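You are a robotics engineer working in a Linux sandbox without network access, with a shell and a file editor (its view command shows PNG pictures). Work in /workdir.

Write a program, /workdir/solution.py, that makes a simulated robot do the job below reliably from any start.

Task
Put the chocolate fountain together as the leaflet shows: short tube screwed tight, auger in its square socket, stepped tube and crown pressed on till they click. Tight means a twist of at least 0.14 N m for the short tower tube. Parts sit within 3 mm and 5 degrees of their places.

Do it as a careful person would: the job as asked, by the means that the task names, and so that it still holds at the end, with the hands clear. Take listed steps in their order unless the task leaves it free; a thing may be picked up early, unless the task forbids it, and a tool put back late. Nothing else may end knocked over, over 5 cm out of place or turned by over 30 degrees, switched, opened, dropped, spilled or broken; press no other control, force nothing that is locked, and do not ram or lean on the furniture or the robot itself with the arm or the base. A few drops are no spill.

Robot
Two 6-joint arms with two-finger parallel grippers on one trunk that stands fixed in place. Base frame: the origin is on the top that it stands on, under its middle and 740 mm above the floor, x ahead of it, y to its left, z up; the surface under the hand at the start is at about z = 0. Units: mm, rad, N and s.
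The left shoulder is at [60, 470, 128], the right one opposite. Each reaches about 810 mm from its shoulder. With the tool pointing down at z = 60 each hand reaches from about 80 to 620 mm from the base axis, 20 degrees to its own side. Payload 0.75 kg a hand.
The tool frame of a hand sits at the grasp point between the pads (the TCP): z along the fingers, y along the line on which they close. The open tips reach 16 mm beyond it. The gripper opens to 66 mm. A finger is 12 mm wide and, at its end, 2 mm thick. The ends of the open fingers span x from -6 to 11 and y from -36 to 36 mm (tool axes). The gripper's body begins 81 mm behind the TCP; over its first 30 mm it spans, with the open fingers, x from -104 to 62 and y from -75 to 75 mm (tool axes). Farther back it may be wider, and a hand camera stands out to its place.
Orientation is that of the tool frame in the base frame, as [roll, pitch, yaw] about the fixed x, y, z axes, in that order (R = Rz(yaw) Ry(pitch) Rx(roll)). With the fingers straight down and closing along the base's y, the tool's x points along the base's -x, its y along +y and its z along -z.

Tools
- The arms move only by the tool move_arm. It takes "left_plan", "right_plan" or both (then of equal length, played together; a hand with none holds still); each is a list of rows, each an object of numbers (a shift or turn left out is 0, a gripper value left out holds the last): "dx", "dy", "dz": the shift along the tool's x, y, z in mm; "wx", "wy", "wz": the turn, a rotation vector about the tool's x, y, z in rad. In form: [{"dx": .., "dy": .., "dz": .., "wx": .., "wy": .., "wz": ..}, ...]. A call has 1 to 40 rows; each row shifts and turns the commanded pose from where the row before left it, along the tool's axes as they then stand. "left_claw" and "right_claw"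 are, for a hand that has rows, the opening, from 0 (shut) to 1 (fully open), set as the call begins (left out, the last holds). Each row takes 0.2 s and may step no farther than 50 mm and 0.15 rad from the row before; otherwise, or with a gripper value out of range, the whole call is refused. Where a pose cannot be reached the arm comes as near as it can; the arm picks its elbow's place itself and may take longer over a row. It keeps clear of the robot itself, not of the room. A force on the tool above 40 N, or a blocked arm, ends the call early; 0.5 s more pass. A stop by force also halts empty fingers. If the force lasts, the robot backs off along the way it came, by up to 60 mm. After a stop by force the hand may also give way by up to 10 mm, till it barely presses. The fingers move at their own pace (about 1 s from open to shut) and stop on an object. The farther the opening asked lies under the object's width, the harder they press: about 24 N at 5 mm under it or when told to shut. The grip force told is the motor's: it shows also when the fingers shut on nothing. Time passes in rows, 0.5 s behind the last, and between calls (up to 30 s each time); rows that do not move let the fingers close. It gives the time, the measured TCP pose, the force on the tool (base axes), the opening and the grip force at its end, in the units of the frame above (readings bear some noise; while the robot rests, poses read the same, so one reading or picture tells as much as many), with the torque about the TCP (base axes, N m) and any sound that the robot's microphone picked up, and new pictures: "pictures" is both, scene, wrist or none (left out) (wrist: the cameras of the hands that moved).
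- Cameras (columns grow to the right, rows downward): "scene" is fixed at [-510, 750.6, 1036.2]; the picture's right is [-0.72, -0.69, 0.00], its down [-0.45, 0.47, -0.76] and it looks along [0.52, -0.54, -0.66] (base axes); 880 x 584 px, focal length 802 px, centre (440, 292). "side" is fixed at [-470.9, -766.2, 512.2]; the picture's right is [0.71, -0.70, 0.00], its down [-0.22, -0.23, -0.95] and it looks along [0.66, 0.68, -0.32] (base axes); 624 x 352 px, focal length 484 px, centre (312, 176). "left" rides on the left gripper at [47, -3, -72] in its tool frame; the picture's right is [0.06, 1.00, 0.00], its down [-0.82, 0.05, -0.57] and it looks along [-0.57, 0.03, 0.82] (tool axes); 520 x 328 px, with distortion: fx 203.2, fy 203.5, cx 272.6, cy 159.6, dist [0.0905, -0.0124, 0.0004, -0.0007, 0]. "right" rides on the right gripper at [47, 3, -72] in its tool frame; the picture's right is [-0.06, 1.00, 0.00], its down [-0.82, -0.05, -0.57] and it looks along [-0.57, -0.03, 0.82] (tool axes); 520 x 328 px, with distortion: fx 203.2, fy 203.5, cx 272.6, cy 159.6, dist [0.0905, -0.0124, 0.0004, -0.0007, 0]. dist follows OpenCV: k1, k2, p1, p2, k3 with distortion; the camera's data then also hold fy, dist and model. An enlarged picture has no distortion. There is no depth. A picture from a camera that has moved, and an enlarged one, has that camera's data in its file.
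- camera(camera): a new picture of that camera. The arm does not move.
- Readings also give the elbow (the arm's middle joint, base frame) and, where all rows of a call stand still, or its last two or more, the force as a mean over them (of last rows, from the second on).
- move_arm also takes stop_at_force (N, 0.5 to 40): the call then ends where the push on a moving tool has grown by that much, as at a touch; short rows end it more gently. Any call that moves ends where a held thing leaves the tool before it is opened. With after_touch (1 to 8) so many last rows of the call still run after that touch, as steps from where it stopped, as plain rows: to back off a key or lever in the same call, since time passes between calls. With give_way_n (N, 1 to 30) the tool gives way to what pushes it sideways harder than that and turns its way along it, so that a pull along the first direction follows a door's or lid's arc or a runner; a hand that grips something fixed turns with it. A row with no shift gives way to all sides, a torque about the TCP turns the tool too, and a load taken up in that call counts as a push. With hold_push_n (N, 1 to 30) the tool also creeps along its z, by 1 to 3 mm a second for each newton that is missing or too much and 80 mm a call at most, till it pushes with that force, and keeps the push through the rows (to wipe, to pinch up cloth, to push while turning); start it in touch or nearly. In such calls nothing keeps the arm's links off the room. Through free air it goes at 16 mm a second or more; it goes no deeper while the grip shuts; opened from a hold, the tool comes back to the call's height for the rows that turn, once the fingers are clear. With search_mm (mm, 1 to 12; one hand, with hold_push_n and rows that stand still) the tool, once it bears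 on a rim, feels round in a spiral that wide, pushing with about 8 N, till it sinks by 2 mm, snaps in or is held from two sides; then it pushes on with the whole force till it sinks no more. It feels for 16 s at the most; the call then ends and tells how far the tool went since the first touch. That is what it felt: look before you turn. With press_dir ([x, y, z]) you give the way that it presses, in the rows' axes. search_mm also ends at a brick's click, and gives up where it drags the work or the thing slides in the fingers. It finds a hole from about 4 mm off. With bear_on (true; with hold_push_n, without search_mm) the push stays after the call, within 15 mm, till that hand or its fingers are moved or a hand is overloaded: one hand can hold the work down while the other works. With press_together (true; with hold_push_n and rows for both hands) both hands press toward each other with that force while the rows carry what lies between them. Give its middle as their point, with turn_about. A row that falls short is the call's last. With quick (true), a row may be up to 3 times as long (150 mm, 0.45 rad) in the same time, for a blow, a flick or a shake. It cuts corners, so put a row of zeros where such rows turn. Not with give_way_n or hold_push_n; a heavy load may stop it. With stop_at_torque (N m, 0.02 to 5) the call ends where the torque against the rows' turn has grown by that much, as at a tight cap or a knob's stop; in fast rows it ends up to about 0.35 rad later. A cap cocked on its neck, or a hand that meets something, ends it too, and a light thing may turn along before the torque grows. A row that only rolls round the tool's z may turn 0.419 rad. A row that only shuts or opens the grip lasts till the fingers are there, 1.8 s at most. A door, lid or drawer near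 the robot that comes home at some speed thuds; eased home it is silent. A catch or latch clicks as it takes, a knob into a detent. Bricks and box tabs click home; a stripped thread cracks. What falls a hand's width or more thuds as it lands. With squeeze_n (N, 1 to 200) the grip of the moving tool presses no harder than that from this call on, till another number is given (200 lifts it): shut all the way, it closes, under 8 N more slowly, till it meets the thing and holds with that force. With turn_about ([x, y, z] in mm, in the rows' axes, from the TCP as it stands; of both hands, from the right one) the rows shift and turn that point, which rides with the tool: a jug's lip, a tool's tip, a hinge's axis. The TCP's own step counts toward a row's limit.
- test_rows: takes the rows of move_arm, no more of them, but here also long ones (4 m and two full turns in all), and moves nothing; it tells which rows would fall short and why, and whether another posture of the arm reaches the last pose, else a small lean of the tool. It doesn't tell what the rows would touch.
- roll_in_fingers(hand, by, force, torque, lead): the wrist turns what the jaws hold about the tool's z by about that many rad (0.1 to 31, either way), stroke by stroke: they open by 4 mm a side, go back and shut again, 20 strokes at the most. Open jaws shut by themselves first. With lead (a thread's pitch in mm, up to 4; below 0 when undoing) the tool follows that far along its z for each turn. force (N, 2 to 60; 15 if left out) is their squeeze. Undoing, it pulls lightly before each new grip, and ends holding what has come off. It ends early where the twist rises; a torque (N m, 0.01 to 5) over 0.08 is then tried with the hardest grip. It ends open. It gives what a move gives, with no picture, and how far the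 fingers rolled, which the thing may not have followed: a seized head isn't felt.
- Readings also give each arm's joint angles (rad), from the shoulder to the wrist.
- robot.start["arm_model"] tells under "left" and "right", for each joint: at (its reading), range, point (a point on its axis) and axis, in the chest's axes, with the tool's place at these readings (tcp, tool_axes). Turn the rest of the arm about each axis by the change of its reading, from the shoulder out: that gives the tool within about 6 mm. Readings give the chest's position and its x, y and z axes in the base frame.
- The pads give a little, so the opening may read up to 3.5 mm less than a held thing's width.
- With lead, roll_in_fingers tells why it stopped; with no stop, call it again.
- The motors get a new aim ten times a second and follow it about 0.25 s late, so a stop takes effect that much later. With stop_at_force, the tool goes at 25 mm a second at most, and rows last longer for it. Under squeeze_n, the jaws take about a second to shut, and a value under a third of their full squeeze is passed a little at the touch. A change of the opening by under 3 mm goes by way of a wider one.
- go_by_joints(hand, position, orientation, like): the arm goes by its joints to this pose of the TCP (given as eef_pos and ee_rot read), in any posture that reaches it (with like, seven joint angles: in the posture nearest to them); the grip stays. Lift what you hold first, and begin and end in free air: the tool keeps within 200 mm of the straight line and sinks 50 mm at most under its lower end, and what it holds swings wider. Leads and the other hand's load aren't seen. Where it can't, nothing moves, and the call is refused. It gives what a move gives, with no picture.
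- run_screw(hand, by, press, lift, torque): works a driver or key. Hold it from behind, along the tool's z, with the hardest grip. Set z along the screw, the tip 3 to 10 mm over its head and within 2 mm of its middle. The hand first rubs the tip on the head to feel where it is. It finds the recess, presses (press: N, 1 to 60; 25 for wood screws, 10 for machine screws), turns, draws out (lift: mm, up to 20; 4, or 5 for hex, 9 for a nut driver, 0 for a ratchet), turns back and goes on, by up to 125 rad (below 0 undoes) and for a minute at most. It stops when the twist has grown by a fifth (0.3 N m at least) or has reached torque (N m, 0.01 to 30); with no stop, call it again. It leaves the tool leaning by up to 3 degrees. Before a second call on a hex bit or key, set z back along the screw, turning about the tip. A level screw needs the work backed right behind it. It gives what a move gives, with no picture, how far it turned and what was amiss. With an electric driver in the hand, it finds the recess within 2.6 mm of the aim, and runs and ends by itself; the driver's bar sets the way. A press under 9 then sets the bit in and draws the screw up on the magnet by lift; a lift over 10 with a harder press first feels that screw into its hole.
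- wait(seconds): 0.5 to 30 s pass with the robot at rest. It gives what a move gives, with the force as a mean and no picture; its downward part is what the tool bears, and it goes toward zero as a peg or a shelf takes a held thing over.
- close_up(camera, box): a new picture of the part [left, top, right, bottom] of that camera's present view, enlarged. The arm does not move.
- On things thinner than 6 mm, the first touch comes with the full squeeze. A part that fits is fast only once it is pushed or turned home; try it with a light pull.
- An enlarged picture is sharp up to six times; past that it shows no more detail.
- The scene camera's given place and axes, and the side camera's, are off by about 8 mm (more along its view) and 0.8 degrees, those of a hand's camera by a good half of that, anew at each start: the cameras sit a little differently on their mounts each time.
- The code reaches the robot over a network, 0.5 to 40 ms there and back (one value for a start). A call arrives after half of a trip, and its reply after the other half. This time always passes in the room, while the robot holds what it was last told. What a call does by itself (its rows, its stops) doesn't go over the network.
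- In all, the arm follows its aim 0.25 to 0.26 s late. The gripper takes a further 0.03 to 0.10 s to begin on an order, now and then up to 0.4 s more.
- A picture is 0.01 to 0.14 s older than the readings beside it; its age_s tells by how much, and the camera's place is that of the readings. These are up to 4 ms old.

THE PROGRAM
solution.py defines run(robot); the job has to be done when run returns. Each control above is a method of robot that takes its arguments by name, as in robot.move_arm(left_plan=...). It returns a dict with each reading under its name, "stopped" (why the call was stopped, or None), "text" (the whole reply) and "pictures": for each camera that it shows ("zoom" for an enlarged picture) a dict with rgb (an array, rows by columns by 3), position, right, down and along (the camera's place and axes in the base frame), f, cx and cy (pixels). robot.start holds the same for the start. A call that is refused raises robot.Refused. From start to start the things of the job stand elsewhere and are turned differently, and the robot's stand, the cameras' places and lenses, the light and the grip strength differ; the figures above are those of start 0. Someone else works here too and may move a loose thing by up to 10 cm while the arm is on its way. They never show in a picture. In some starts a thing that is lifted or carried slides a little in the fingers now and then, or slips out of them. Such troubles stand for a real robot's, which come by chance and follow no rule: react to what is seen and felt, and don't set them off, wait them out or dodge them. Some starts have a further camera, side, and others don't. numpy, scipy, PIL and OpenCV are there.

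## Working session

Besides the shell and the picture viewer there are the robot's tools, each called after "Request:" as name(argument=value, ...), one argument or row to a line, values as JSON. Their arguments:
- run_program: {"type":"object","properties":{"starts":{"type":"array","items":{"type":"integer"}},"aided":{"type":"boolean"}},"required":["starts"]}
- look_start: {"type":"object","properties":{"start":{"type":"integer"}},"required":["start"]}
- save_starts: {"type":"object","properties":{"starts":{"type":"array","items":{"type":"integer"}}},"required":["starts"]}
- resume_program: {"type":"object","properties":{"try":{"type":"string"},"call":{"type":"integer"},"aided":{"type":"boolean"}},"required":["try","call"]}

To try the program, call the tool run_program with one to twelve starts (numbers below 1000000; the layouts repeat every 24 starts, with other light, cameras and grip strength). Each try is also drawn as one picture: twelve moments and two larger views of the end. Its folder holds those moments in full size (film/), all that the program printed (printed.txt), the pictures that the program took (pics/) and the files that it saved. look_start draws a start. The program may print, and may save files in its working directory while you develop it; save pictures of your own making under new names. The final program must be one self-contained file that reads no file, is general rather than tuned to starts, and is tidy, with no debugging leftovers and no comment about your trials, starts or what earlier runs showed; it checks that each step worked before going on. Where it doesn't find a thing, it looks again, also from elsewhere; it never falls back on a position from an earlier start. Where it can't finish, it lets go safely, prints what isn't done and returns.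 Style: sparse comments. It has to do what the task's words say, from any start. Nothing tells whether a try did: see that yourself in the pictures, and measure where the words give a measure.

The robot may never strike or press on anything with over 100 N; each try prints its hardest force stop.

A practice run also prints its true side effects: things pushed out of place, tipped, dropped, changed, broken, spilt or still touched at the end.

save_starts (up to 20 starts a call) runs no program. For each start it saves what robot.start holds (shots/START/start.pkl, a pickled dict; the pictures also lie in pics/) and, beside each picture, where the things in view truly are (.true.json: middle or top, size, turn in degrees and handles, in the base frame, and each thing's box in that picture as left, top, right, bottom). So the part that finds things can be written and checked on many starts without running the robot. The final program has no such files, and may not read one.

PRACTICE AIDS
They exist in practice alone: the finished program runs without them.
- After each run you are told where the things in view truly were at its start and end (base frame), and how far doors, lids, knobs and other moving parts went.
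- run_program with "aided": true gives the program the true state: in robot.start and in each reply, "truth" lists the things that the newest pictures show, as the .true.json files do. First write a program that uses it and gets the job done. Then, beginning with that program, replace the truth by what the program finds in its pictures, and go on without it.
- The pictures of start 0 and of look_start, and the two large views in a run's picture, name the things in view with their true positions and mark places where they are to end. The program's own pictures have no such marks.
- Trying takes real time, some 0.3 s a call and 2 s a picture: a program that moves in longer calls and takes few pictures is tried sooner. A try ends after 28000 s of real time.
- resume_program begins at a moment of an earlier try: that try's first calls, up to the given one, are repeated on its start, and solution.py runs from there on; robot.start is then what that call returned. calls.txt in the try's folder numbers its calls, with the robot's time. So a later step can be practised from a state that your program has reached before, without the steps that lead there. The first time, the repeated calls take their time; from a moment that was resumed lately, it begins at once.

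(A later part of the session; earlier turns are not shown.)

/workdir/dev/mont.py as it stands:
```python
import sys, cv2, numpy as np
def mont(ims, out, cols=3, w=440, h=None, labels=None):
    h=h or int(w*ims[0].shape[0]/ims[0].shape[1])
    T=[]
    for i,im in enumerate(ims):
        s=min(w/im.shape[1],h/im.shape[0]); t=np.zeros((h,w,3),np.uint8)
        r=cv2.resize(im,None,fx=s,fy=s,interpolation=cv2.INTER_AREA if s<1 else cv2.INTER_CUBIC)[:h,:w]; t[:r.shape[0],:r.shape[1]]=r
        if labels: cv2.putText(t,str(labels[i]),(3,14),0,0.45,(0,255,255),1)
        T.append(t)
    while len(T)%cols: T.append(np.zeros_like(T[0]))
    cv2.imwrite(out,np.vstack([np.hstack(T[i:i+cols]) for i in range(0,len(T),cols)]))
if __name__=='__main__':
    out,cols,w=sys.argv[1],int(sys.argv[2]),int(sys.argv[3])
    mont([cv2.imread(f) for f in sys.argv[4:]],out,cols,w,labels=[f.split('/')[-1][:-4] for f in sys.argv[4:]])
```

View /workdir/start0/pics/000_scene.png

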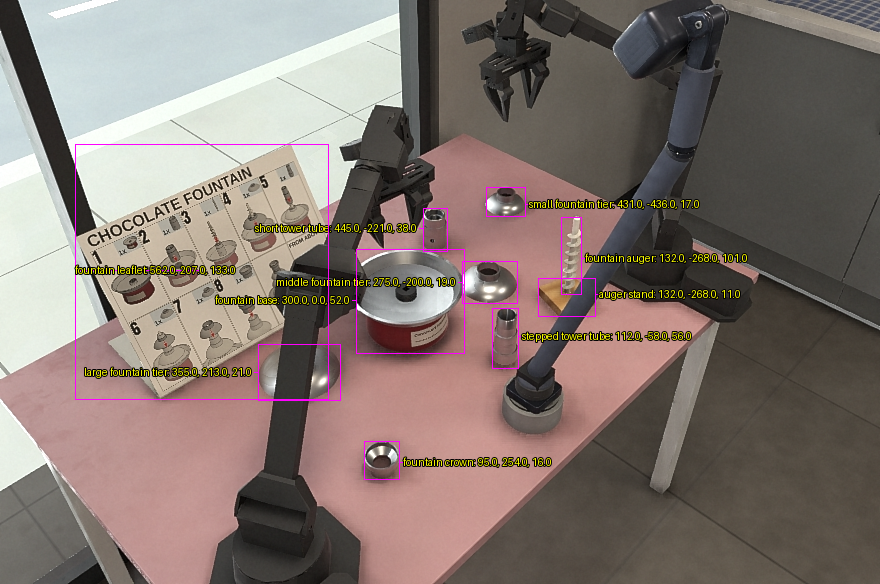

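```bash
cd /workdir; ls runs/*; ls runs/004_start0/* | head -30; python3 -c "
import pickle
d=pickle.load(open('runs/004_start0/log.pkl','rb'))
for l in d['log']:
    if l['name']=='close_up' and l['tag']!='calz': print(l['n'],l['tag'],l['args'],l['reply']['pictures']['zoom']['rgb'].shape)
print(d['start'].keys())
print(d['start']['text'])
for t in d['start']['truth']: print(t)
"; cat dev/vis1.py | head -60
```

```text
runs/002_start0:
calls.txt
film
film.png
pics
printed.txt
solution.py

runs/003_start9:
calls.txt
film
film.png
log.pkl
pics
printed.txt
solution.py

runs/004_start0:
calls.txt
film
film.png
log.pkl
pics
printed.txt
solution.py

runs/004_start9:
calls.txt
film
film.png
log.pkl
pics
printed.txt
solution.py
runs/004_start0/calls.txt
runs/004_start0/film.png
runs/004_start0/log.pkl
runs/004_start0/printed.txt
runs/004_start0/solution.py

runs/004_start0/film:
00_0s.png
01_15s.png
02_33s.png
03_45s.png
04_58s.png
05_76s.png
06_89s.png
07_113s.png
08_127s.png
09_143s.png
10_173s.png
11_185s.png

runs/004_start0/pics:
000_left.json
000_left.png
000_right.json
000_right.png
000_scene.json
000_scene.png
000_side.json
000_side.png
008_right.json
98 fountain auger z {'camera': 'right', 'box': [169, 12, 383, 226]} (327, 520, 3)
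101 fountain auger z {'camera': 'right', 'box': [180, 15, 371, 207]} (327, 520, 3)
104 middle fountain tier z {'camera': 'right', 'box': [219, 64, 330, 176]} (327, 520, 3)
107 middle fountain tier z {'camera': 'right', 'box': [221, 41, 327, 148]} (327, 520, 3)
110 small fountain tier z {'camera': 'right', 'box': [230, 78, 317, 165]} (327, 520, 3)
113 small fountain tier z {'camera': 'right', 'box': [231, 54, 313, 136]} (327, 520, 3)
116 short tower tube z {'camera': 'right', 'box': [239, 72, 310, 143]} (327, 520, 3)
119 stepped tower tube z {'camera': 'right', 'box': [214, 61, 338, 185]} (327, 520, 3)
122 stepped tower tube z {'camera': 'right', 'box': [218, 54, 331, 167]} (327, 520, 3)
217 large fountain tier z {'camera': 'left', 'box': [197, 49, 343, 195]} (327, 520, 3)
220 large fountain tier z {'camera': 'left', 'box': [204, 33, 341, 169]} (327, 520, 3)
223 fountain crown z {'camera': 'left', 'box': [241, 94, 296, 148]} (327, 520, 3)
226 fountain crown z {'camera': 'left', 'box': [243, 69, 298, 124]} (327, 520, 3)
dict_keys(['stopped', 'text', 'time_s', 'left_eef_pos', 'left_ee_rot', 'left_ft_force', 'left_wrist_torque', 'left_grip_width', 'left_grasp_force', 'left_joint angles', 'left_elbow', 'right_eef_pos', 'right_ee_rot', 'right_ft_force', 'right_wrist_torque', 'right_grip_width', 'right_grasp_force', 'right_joint angles', 'right_elbow', 'chest position', 'chest axes', 'truth', 'pictures', 'arm_model'])
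time_s: 0.0
left_eef_pos: [286.5, 27.1, 245.4]
left_ee_rot: [3.121, -0.011, 3.137]
left_ft_force: [1.3, 0.4, 1.6]
left_wrist_torque: [-0.02, 0.01, -0.02]
left_grip_width: 66.0
left_grasp_force: 0.2
left_joint angles: [1.098, 0.616, 0.0, 0.592, 0.0, 1.958, 1.091]
left_elbow: [160.9, 271.8, 338.1]
right_eef_pos: [304.7, -287.0, 345.4]
right_ee_rot: [-3.129, -0.012, -3.136]
right_ft_force: [-0.6, -0.3, 0.0]
right_wrist_torque: [0.02, -0.01, -0.03]
right_grip_width: 66.0
right_grasp_force: 0.1
right_joint angles: [0.642, -0.094, 0.0, 1.279, -0.002, 1.974, 0.637]
right_elbow: [84.9, -451.1, 432.1]
chest position: [0.0, 0.1, 128.2]
chest axes: [[1.0, 0.0004, 0.0], [-0.0004, 1.0, 0.0], [0.0, 0.0, 1.0]]
{'name': 'fountain auger', 'centre': [132.0, -268.0, 101.0], 'size': [25.0, 25.0, 191.0], 'yaw': -108.0, 'tilt': 0, 'foot_top_z': [5.0, 196.0]}
{'name': 'large fountain tier', 'centre': [355.0, 213.0, 21.0], 'size': [144.0, 144.0, 42.0], 'yaw': 3.0, 'tilt': 0, 'foot_top_z': [0.0, 42.0]}
{'name': 'middle fountain tier', 'centre': [275.0, -200.0, 19.0], 'size': [116.0, 116.0, 38.0], 'yaw': -163.0, 'tilt': 0, 'foot_top_z': [0.0, 38.0]}
{'name': 'small fountain tier', 'centre': [431.0, -436.0, 17.0], 'size': [90.0, 90.0, 34.0], 'yaw': 7.0, 'tilt': 0, 'foot_top_z': [0.0, 34.0]}
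{'name': 'short tower tube', 'centre': [445.0, -221.0, 38.0], 'size': [50.0, 50.0, 75.0], 'yaw': 94.0, 'tilt': 0, 'foot_top_z': [0.0, 75.0]}
{'name': 'stepped tower tube', 'centre': [112.0, -58.0, 56.0], 'size': [45.0, 45.0, 112.0], 'yaw': -27.0, 'tilt': 0, 'foot_top_z': [0.0, 112.0]}
{'name': 'fountain crown', 'centre': [95.0, 254.0, 16.0], 'size': [54.0, 54.0, 32.0], 'yaw': 42.0, 'tilt': 0, 'foot_top_z': [0.0, 32.0]}
{'name': 'fountain base', 'centre': [300.0, 0.0, 52.0], 'size': [208.0, 203.0, 104.0], 'yaw': -90.0, 'tilt': 0, 'foot_top_z': [0.0, 104.0]}
{'name': 'fountain leaflet', 'centre': [562.0, 207.0, 133.0], 'size': [420.0, 193.0, 265.0], 'yaw': -92.0, 'tilt': 0, 'foot_top_z': [0.0, 265.0]}
{'name': 'auger stand', 'centre': [132.0, -268.0, 11.0], 'size': [80.0, 80.0, 21.0], 'yaw': -108.0, 'tilt': 0, 'foot_top_z': [0.0, 21.0]}
import pickle, sys, numpy as np, cv2
from scipy.spatial.transform import Rotation
from scipy.ndimage import maximum_filter
np.set_printoptions(precision=2, suppress=True, linewidth=170)
UP=np.array([0.,0.,1.])
def turn(v): return cv2.Rodrigues(np.asarray(v,float))[0]
def rotvec(R): return Rotation.from_matrix(R).as_rotvec()
def rpy(a): return Rotation.from_euler('xyz', a).as_matrix()
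def unit(v): return v/(np.linalg.norm(v,axis=-1,keepdims=True)+1e-12)
def skew(v): return np.array([[0,-v[2],v[1]],[v[2],0,-v[0]],[-v[1],v[0],0.]])
class Picture:
    def __init__(s,d):
        s.rgb=d['rgb']; s.pos=np.array(d['position'],float)
        s.R=Rotation.from_matrix(np.array([d['right'],d['down'],d['along']]).T).as_matrix()
        s.f=np.array([d['f'],d.get('fy',d['f'])]); s.c=np.array([d['cx'],d['cy']])-0.5; s.dist=d.get('dist')
        s.im=cv2.GaussianBlur(s.rgb.astype(np.float32),(0,0),0.6); s.H,s.W=s.rgb.shape[:2]; s.mask=None; s._f={}
    def px(s,P):
        z=np.maximum(P[...,2],1.); x=P[...,0]/z; y=P[...,1]/z
        if s.dist is not None:
            k1,k2,p1,p2,k3=s.dist; r2=np.minimum(x*x+y*y,4); k=1+k1*r2+k2*r2*r2
            x,y=x*k+2*p1*x*y+p2*(r2+2*x*x), y*k+p1*(r2+2*y*y)+2*p2*x*y
        return np.stack([x,y],-1)*s.f+s.c
    def shows(s,uv,m=3):
        k=(uv[:,0]>m)&(uv[:,0]<s.W-1-m)&(uv[:,1]>m)&(uv[:,1]<s.H-1-m)
        if s.mask is not None:
            w=np.round(uv[k]).astype(int); k[k]=~s.mask[w[:,1],w[:,0]]
        return k
    def field(s,blur):
        if blur not in s._f:
            im=cv2.GaussianBlur(s.rgb.astype(np.float32),(0,0),blur)
            gx=cv2.Sobel(im,-1,1,0)/8; gy=cv2.Sobel(im,-1,0,1)/8
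            xx,yy,xy=(gx*gx).sum(2),(gy*gy).sum(2),(gx*gy).sum(2); m=np.sqrt(xx+yy); w=1/(m+12/blur)/(m+1e-3)
            if s.mask is not None: w[s.mask]=0
            s._f[blur]=((xx-yy)*w,2*xy*w)
        return s._f[blur]
    def crossings(s,uv,n,reach,most=6):
        o=np.arange(-reach-1,reach+1.01,0.5); t=np.stack([-n[:,1],n[:,0]],1); pr=0
        for a in(-1.5,0,1.5):
            g=((uv+a*t)[:,None]+n[:,None]*o[None,:,None]).astype(np.float32)
            pr=pr+cv2.remap(s.im,g[...,0],g[...,1],cv2.INTER_CUBIC,borderMode=cv2.BORDER_REPLICATE)/3
        g=np.sqrt(((pr[:,2:]-pr[:,:-2])**2).mean(2)); l,m,r=g[:,:-2],g[:,1:-1],g[:,2:]
        w=np.where((m>l)&(m>=r),m*m/(m*m+16)*(0.6+0.4*m/(m+20)),0)
        o=o[2:-2]+0.5*np.clip(0.5*(l-r)/np.minimum(l-2*m+r,-1e-6),-.5,.5)
        k=np.argsort(-w,1)[:,:most]
        return np.take_along_axis(o,k,1),np.take_along_axis(w,k,1)
class Shape:
    def __init__(s,outline,rings,sides=()):
        s.prof=np.array(outline,float); s.rings=rings; s.sides=sides; s.r=s.prof[:,0].max(); s.h=s.prof[:,1].max()
    def hides(s,P,eye):
        a=s.prof; b=np.roll(a,-1,0); D=eye-P; L=np.linalg.norm(D,axis=1)[:,None]; D=D/L
        dr,dz=(b-a).T; flat=abs(dz)<1e-3; dz=np.where(flat,1e-3,dz); k=dr/dz
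        r0=a[:,0]+k*(P[:,2:]-a[:,1]); r1=k*D[:,2:]
        A=(D[:,:2]**2).sum(1)[:,None]-r1**2; B=(P[:,:2]*D[:,:2]).sum(1)[:,None]-r0*r1; C=(P[:,:2]**2).sum(1)[:,None]-r0**2
        disc=B*B-A*C; sq=np.sqrt(np.maximum(disc,0)); hit=np.zeros(len(P),bool)
        for sg in(-1,1):
            t=(-B+sg*sq)/np.where(abs(A)<1e-9,1e-9,A); u=(P[:,2:]+t*D[:,2:]-a[:,1])/dz
            hit|=((disc>0)&(t>0.7)&(t<L)&(u>=0)&(u<=1)&~flat).any(1)
        t=(a[:,1]-P[:,2:])/np.where(abs(D[:,2:])<1e-9,1e-9,D[:,2:]); r=np.hypot(P[:,:1]+t*D[:,:1],P[:,1:2]+t*D[:,1:2])
        return hit|((t>0.7)&(t<L)&(r>np.minimum(a[:,0],b[:,0]))&(r<np.maximum(a[:,0],b[:,0]))&flat).any(1)
    def edges(s,eye,gap):
```

```bash
cd /workdir; python3 -c "
import pickle,sys,cv2
sys.path.insert(0,'dev')
from mont import mont
d=pickle.load(open('runs/004_start0/log.pkl','rb'))
ims=[];lab=[]
for l in d['log']:
    if l['name']=='close_up' and l['tag']!='calz' and l['n'] in (98,101,107,113,116,122,220,226):
        ims.append(l['reply']['pictures']['zoom']['rgb'][:,60:460,::-1].copy()); lab.append(l['tag'])
for l in d['log']:
    if l['name']=='camera' and l['n'] in (100,):
        ims.append(l['reply']['pictures']['right']['rgb'][...,::-1].copy()); lab.append(l['tag'])
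mont(ims,'/tmp/m.png',3,440,360,lab)
"; sed -n 60,140p dev/vis1.py
```

```text
    def edges(s,eye,gap):
        P=[];T=[];I=[]
        for i in s.rings:
            r,z=s.prof[i]; n=int(np.clip(2*np.pi*r/gap,16,160)); a=(np.arange(n)+0.37*i)*2*np.pi/n; c,si=np.cos(a),np.sin(a)
            P.append(np.stack([r*c,r*si,z+0*a],1)); T.append(np.stack([-si,c,0*a],1)); I+=[i]*n
        P,T,I=np.vstack(P),np.vstack(T),np.array(I); k=~s.hides(P,eye)
        return P[k],T[k],I[k]
def outline(pic,group,t,R,gap=5):
    eye=-R.T@t; out=[]
    for k,(sh,c) in enumerate(group):
        z=(t+R@(c+UP*sh.h/2))[2]
        if z<30: continue
        P,T,I=sh.edges(eye-c,gap*z/pic.f[0]); P=P+c
        for k2,(sh2,c2) in enumerate(group):
            if k2!=k and len(P): m=~sh2.hides(P-c2,eye-c2); P,T,I=P[m],T[m],I[m]
        m=pic.shows(pic.px(P@R.T+t)); out.append((P[m],T[m],I[m]+100*k))
    return [np.concatenate(a) for a in zip(*out)]
def linear(pic,P,T,t,R):
    Q=P@R.T; X=Q+t; uv=pic.px(X); D=np.stack([(pic.px(X+e*.01)-uv)/.01 for e in np.eye(3)],2)
    d=unit((D@(T@R.T)[...,None])[...,0]); n=np.stack([d[:,1],-d[:,0]],1); G=(D*n[...,None]).sum(1)
    return uv,n,np.c_[G,np.cross(Q,G)]
def shifts(pic,uv,n,reach,blur,most=3):
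    lo=np.floor(uv.min(0)).astype(int); w=np.round(uv-lo).astype(int); S=0
    for F,val in zip(pic.field(blur),(n[:,0]**2-n[:,1]**2,2*n[:,0]*n[:,1])):
        K=np.zeros(w.max(0)[::-1]+1,np.float32); np.add.at(K,(w[:,1],w[:,0]),val/len(uv))
        F=np.pad(F,reach+1)[lo[1]+1:lo[1]+1+K.shape[0]+2*reach,lo[0]+1:lo[0]+1+K.shape[1]+2*reach]
        S=S+cv2.matchTemplate(F,K,cv2.TM_CCORR)
    i,j=np.nonzero(S==maximum_filter(S,9)); k=np.argsort(-S[i,j])[:most]
    return [(np.array([j[a],i[a]])-reach,S[i[a],j[a]]) for a in k]
RNG=np.random.default_rng(0)
def anneal(J,o,w,starts,A,mean,sigmas,gain=0.5):
    X=starts.astype(np.float32); J=J.astype(np.float32); o=o.astype(np.float32); w=w.astype(np.float32); JJ=(J[:,:,None]*J[:,None]).reshape(len(J),-1); n=J.shape[1]
    for k,sig in enumerate(sigmas):
        e=o[None]-(X@J.T)[...,None]; p=w*np.exp(e*e*(-0.5/sig**2)); tot=p.sum(2)+1e-9; best=p.max(2)
        r=((p*p*e).sum(2)/((p*p).sum(2)+1e-12)); W=best*gain/sig**2
        H=(W@JJ).reshape(-1,n,n)+A; g=(W*r)@J+(mean-X)@A
        score=gain*best.sum(1)-0.5*(((X-mean)@A)*(X-mean)).sum(1)
        X=(X+np.linalg.solve(H,g[...,None])[...,0]).astype(np.float32)
        if k%4==3 and len(X)>8: keep=np.argsort(-score)[:len(X)//2]; X,score=X[keep],score[keep]
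    return X[score.argmax()].astype(float),score.max()
def fit(pic,group,t0,R0,cov,pivot=None):
    A=np.linalg.inv(cov); P,T,I=outline(pic,group,t0,R0,4)
    if len(P)<12: return None
    uv,n,J=linear(pic,P,T,t0,R0); spread=np.sqrt(((J@cov)*J).sum(1)); cands=[(np.zeros(6),cov)]
    if spread.max()>3:
        ws=np.linalg.pinv(n)@J; S=ws@cov@ws.T+np.eye(2)*2; K=cov@ws.T@np.linalg.inv(S)
        found=shifts(pic,uv,n,int(min(3*spread.max(),150))+2,2.0); top=found[0][1]
        cands=[(K@d,cov-K@ws@cov) for d,sc in found if sc>0.7*top]
    best=None
    for x,C in cands:
        for rnd in range(3):
            t,R=t0+x[:3],turn(x[3:])@R0; P,T,I=outline(pic,group,t,R,(7,5,4)[rnd])
            if len(P)<12: break
            uv,n,J=linear(pic,P,T,t,R); sp=np.sqrt(((J@C)*J).sum(1)).max()
            if rnd==0: reach,m,sig=int(np.clip(2.5*sp,5,20)),96,[2.5]*4+[1.6]*4+[1.1]*4+[.8]*4
            elif rnd==1: reach,m,sig=7,48,[1.2]*4+[.9]*4+[.7]*4
            else: reach,m,sig=3,1,[.7]*3+[.6]*3
            o,w=pic.crossings(uv,n,reach,(7,5,3)[rnd])
            if rnd: C=np.linalg.inv(A+J.T@J/len(J)/2.0)
            st=RNG.multivariate_normal(np.zeros(6),C,m,method='eigh',check_valid='ignore'); st[0]=0
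            d,score=anneal(J,o,w,st,A,-x,sig); x=x+d
        else:
            e=o-(J@d)[:,None]; p=w*np.exp(-e*e/2/.6**2); q=p.max(1)
            if best is None or score>best['score']:
                best=dict(t=t0+x[:3],R=turn(x[3:])@R0,x=x,score=score,q=q,I=I,P=P,J=J,info=J.T@(J*q[:,None]),res=np.take_along_axis(e,p.argmax(1)[:,None],1)[:,0])
    return best
def about(c,sp,sr):
    M=np.eye(6); M[:3,3:]=-skew(c); return M@np.diag([sp**2]*3+[sr**2]*3)@M.T
def draw(pic,uvs,q=None,scale=2,im=None):
    if im is None: im=cv2.resize(pic.rgb[:,:,::-1],None,fx=scale,fy=scale,interpolation=cv2.INTER_CUBIC)
    for i,(u,v) in enumerate(uvs):
        if abs(u)<5000 and abs(v)<5000: cv2.circle(im,(int(round(((u+.5)*scale-.5)*16)),int(round(((v+.5)*scale-.5)*16))),16,(0,255,0) if q is None or q[i]>.2 else (255,0,255),-1,cv2.LINE_AA,4)
    return im
SH={'short tower tube':Shape([(25,0),(25,55),(22.5,55),(22.5,74),(21.5,75),(19.65,75),(18.7,74),(18.7,62.5),(15.3,62.5),(15.3,0)],[1,2,3,4,5,6,7,8]),
'stepped tower tube':Shape([(18,0),(18,12),(22.5,12),(22.5,36),(20,36),(20,74),(17.5,74),(17.5,111),(16.7,112),(15.2,112),(15.2,0)],[2,3,4,5,6,8,9]),
'fountain crown':Shape([(21,0),(21,16),(27,22),(27,32),(25,32),(25,22.7),(14.4,15),(18,14),(18,0)],[0,3,4,5,6]),
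'large fountain tier':Shape([(72,0),(26,28),(26,42),(23,42),(23,26.8),(70,0)],[0,1,2,3,4]),
'middle fountain tier':Shape([(58,0),(23.5,24),(23.5,38),(20.5,38),(20.5,22.8),(56,0)],[0,1,2,3,4]),
'small fountain tier':Shape([(45,0),(21,20),(21,34),(18,34),(18,18.8),(43,0)],[0,1,2,3,4]),
'fountain base':Shape([(0,0),(70,5),(70,72),(90,80),(104,104),(97.9,104),(86,82.7),(19.5,76),(19.5,92),(0,92)],[4,5,6])}
```

View /tmp/m.png

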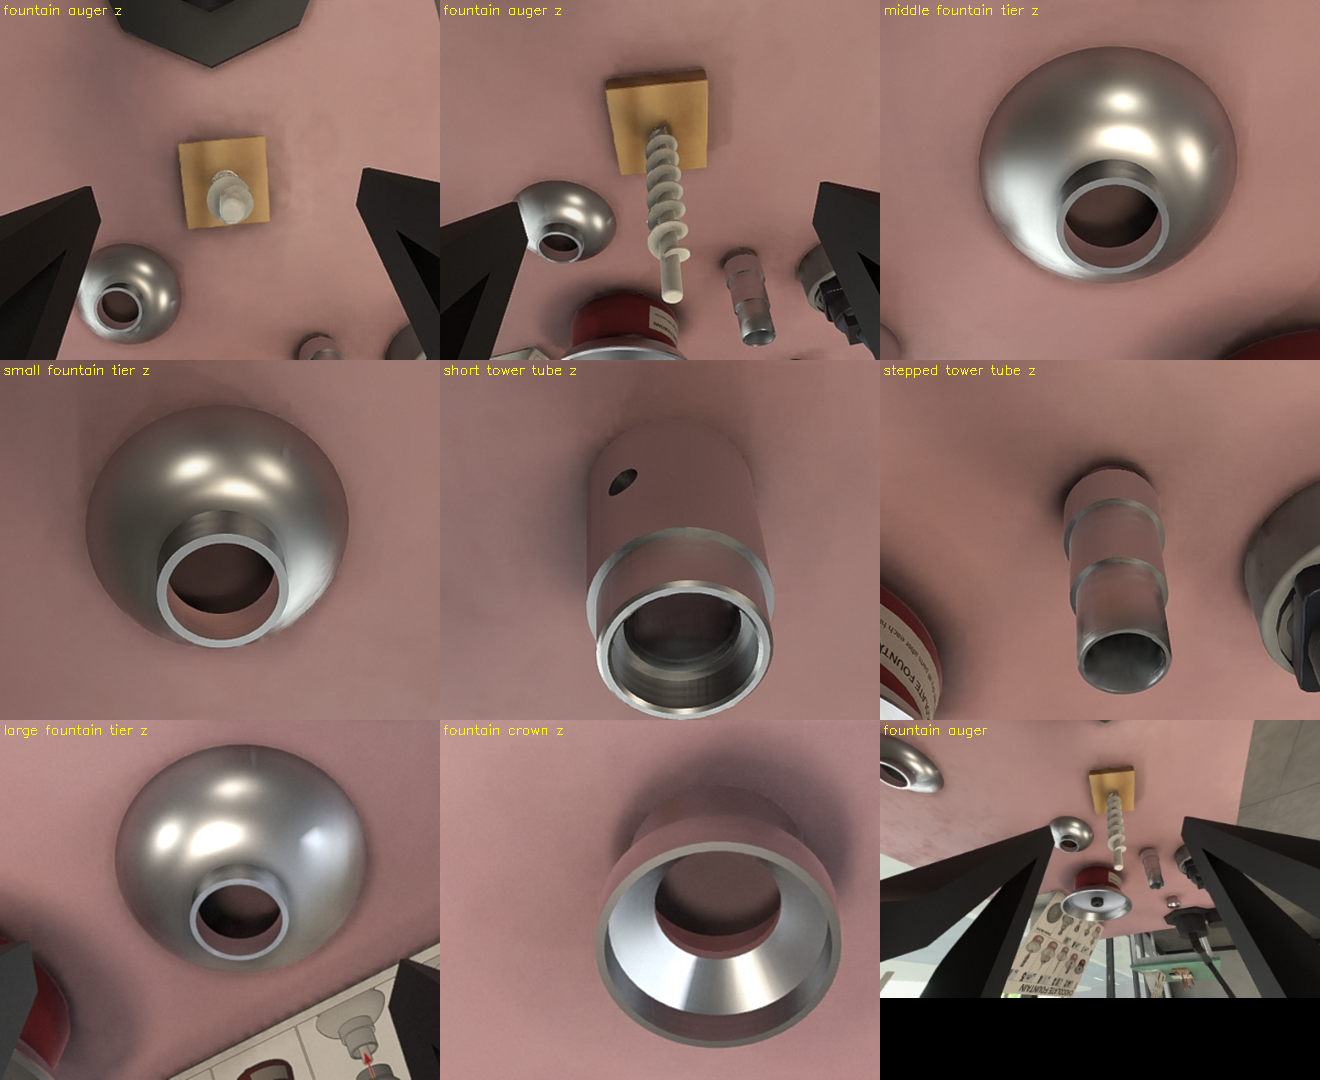

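```bash
cd /workdir/dev; cat fr1.py; echo ------; cat fr2.py; python3 fr1.py 2>&1 | tail -40
```

```text
exec(open('base0.py').read())
from scipy.optimize import least_squares
for run in ('004_start0','004_start9'):
  L=pickle.load(open(f'../runs/{run}/log.pkl','rb')); st=L['start']
  for h in('right','left'):
    K=Kin(st,h); M=[e for e in L['log'] if e['name']=='move_arm' and h+'_plan' in e['args']]
    p0,R0=np.array(st[h+'_eef_pos']),rpy(st[h+'_ee_rot'])
    def errs(x):
        R1=rv(x[3:])@DOWN; p1=p0+x[:3]; E=[];T=[];D=[]; qp=qof(st,h)
        for e in M:
            pc,Rc=e['cmd'][h]; A=R1@R0.T; pc=p1+A@(pc-p0); Rc=A@Rc
            q=qof(e['state'],h); p,R,pts,axs=K.fk(q); J=np.vstack([np.cross(axs,p-pts).T,axs.T])
            E.append(np.linalg.solve(J,np.r_[pc-e['state'][h+'_eef_pos'],vr(Rc@rpy(e['state'][h+'_ee_rot']).T)]))
            T.append(J.T@np.r_[np.array(e['state'][h+'_ft_force'])/1000,e['state'][h+'_wrist_torque']]); D.append(q-qp); qp=q
        return np.array(E),np.array(T),np.array(D)
    def res(x):
        E,T,D=errs(x); k=(E*T).sum(0)/(T*T).sum(0); return ((E-k*T)*[3,3,3,1,1,1]).ravel()*200
    x=least_squares(res,np.zeros(6),x_scale=[1,1,1,.01,.01,.01],loss='soft_l1').x; E,T,D=errs(x); k=(E*T).sum(0)/(T*T).sum(0)
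    print(run,h,'cmd0-read',x[:3],'cmd rot vs DOWN',np.degrees(x[3:]),'read rot',np.degrees(vr(R0@DOWN.T)))
    print('  K',1/k,'resid mrad',1000*(E-k*T).std(0),'bias',1000*(E-k*T).mean(0))
    for sg in(1,-1): print('  dir',sg,'E',np.array([np.median(E[D[:,j]*sg>.05,j]) for j in range(6)])*1000,'sd',np.array([np.std(E[D[:,j]*sg>.05,j]) for j in range(6)])*1000,'T',np.array([np.median(T[D[:,j]*sg>.05,j]) for j in range(6)]))
------
exec(open('base0.py').read())
np.set_printoptions(precision=1, suppress=True, linewidth=170, sign=' ', floatmode='fixed')
for run,h in(('003_start9','right'),('004_start9','right')):
  L=pickle.load(open(f'../runs/{run}/log.pkl','rb')); st=L['start']; K=Kin(st,h); qp=qof(st,h)
  for e in [e for e in L['log'] if e['name']=='move_arm' and h+'_plan' in e['args']][:(32 if run[2]=='3' else 45)]:
    pc,Rc=e['cmd'][h]; q=qof(e['state'],h); p,R,pts,axs=K.fk(q); J=np.vstack([np.cross(axs,p-pts).T,axs.T])
    E=np.linalg.solve(J,np.r_[pc-e['state'][h+'_eef_pos'],vr(Rc@rpy(e['state'][h+'_ee_rot']).T)])
    T=J.T@np.r_[np.array(e['state'][h+'_ft_force'])/1000,e['state'][h+'_wrist_torque']]
    f=lambda v,w=6:''.join(f'{a:{w}.0f}' for a in v)
    print(f((q-qp)*1000),'|E',f(E*1000,4),'|T',f(T*10,4)); qp=q
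004_start0 right cmd0-read [-0.878  0.096  1.053] cmd rot vs DOWN [-0.576  0.377  0.293] read rot [-0.723  0.686  0.325]
  K [-814.236 1279.071 -398.641  -93.691 5132.25   -24.954] resid mrad [4.457 6.074 3.652 5.236 4.272 4.211] bias [ 0.388 -4.162 -0.84   0.411 -4.282  1.41 ]
  dir 1 E [ 0.173  0.681  5.574  4.063 -0.729  8.808] sd [4.013 3.087 3.247 3.752 2.994 4.927] T [-0.102  1.363 -2.79  -0.041  2.116 -0.13 ]
  dir -1 E [-0.898 -8.995 -9.628 -4.148 -5.421  0.555] sd [5.189 5.76  4.079 4.985 3.999 2.34 ] T [ 0.153 -0.428  3.811 -0.063 -1.409  0.138]
004_start0 left cmd0-read [-0.22   1.169 -4.989] cmd rot vs DOWN [ 0.2    0.109 -0.174] read rot [ 1.181  0.628 -0.27 ]
  K [-297.436  619.183 -334.583 -150.28   905.413  -69.031] resid mrad [4.892 8.032 6.341 5.597 5.606 6.148] bias [-0.115 -4.761 -5.192 -0.843 -5.172  2.114]
  dir 1 E [ 0.758  2.814  2.459  3.824 -0.439  3.145] sd [2.303 4.477 6.043 4.392 5.932 7.364] T [-0.147  0.728 -2.703  0.161  1.409 -0.093]
  dir -1 E [ -2.398  -6.848 -15.465  -1.583  -8.567   1.137] sd [6.326 7.424 6.356 7.293 3.888 5.994] T [ 0.44  -0.522  3.245 -0.072 -1.123  0.122]
004_start9 right cmd0-read [0.208 0.452 0.574] cmd rot vs DOWN [-0.569  0.498  0.331] read rot [-0.723  0.801  0.211]
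  K [-249.954  565.675 -387.34  -134.186 7407.893  -36.973] resid mrad [5.107 6.956 4.081 5.87  3.699 4.982] bias [-0.52  -3.593 -1.596  2.439 -4.189 -2.999]
  dir 1 E [ 1.616  3.501  4.321  7.521 -2.44   2.697] sd [2.985 2.605 2.863 3.905 3.139 4.871] T [-0.196  1.024 -2.639 -0.165  1.036 -0.131]
  dir -1 E [-3.637 -6.179 -9.246  0.669 -5.292 -4.938] sd [6.043 6.217 3.742 7.031 3.49  4.012] T [ 0.243 -0.27   3.085 -0.041 -0.921  0.115]
004_start9 left cmd0-read [-0.796 -1.08   3.752] cmd rot vs DOWN [0.452 0.21  0.079] read rot [-0.034  1.089  0.034]
  K [-137.719  375.311 -388.696 -147.253 1165.251  -30.157] resid mrad [5.794 7.404 4.362 5.901 5.176 5.99 ] bias [ 1.306 -5.121 -2.421 -0.938 -6.286  4.193]
  dir 1 E [ 1.707  2.015  3.353 -1.363 -3.247  6.404] sd [4.076 4.014 4.471 5.552 3.009 6.725] T [-0.202  0.689 -2.669 -0.277  1.241 -0.159]
  dir -1 E [-3.885 -9.989 -9.933  2.733 -9.367  0.509] sd [8.637 7.67  4.255 8.86  3.998 9.942] T [ 0.31  -0.318  2.995 -0.117 -1.405  0.157]
```

```bash
cd /workdir/dev; python3 - <<'E'
import pickle, numpy as np
np.set_printoptions(precision=4, suppress=True)
d=pickle.load(open('../runs/004_start0/log.pkl','rb'))
for l in d['log'][6:10]:
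    for k,p in l['reply'].get('pictures',{}).items():
        print(l['n'],l['name'],l['args'] if l['name']!='move_arm' else '',k,{a:(b if a!='rgb' else b.shape) for a,b in p.items()})
print(d['log'][6]['reply']['text'])
print(d['start']['arm_model']['left'])
E
python3 mont.py /tmp/m.png 2 660 ../start0/pics/000_side.png ../runs/004_start9/pics/000_side.png ../runs/004_start9/pics/000_scene.png ../shots/3/pics/*scene.png 2>&1 | tail -3; ls ../shots/3
```

```text
7 close_up {'camera': 'right', 'box': [160, 73, 300, 214]} zoom {'position': array([ 364.3, -141. ,  431.7]), 'right': array([ 0.4891, -0.8429, -0.2242]), 'down': array([-0.8598, -0.5092,  0.0384]), 'along': array([-0.1466,  0.1739, -0.9738]), 'f': 478.7, 'cx': 356.9, 'cy': 200.4, 'age_s': 0.044, 'rgb': (327, 520, 3)}
9 camera {'camera': 'right'} right {'position': array([ 247.3, -101.8,  495.2]), 'right': array([ 0.6953, -0.6933, -0.1896]), 'down': array([-0.6862, -0.7188,  0.112 ]), 'along': array([-0.2139,  0.0523, -0.9754]), 'f': 203.2, 'cx': 272.6, 'cy': 159.6, 'fy': 203.5, 'dist': array([ 0.0905, -0.0124,  0.0004, -0.0007,  0.    ]), 'model': 'radial', 'age_s': 0.021, 'rgb': (328, 520, 3)}
10 close_up {'camera': 'right', 'box': [228, 11, 360, 143]} zoom {'position': array([ 247.3, -101.8,  495.2]), 'right': array([ 0.6953, -0.6933, -0.1896]), 'down': array([-0.6862, -0.7188,  0.112 ]), 'along': array([-0.2139,  0.0522, -0.9754]), 'f': 527.1, 'cx': 205.8, 'cy': 369.6, 'age_s': 0.017, 'rgb': (327, 520, 3)}
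2.36 times; it has an f, cx and cy of its own
{'at': [1.09781, 0.6161, 0.0, 0.59202, 0.00052, 1.95791, 1.09101], 'range': [[-3.05433, 3.05433], [-1.81514, 1.22173], [0.0, 0.0], [0.03491, 3.10669], [-3.05433, 3.05433], [-1.8326, 2.19911], [-3.05433, 3.05433]], 'point': [[60.0, 470.0, -48.0], [60.0, 470.0, 0.0], [60.0, 470.0, 0.0], [161.1, 272.4, 210.5], [246.3, 105.9, 281.4], [288.9, 22.7, 316.9], [287.7, 25.0, 212.2]], 'axis': [[0.0, 0.0, -1.0], [0.8902, 0.4555, 0.0], [0.0, 0.0, 0.0], [0.8902, 0.4555, 0.0], [-0.4259, 0.8323, -0.3548], [0.8903, 0.4553, -0.0004], [0.0115, -0.0215, 0.9997]], 'slides': [False, False, False, False, False, False, False], 'tcp': [286.6, 27.0, 117.2], 'tool_axes': [[-0.9999, 0.0062, 0.0108], [0.0064, 0.9997, 0.0215], [-0.0107, 0.0215, -0.9997]]}
pics
start.pkl
```

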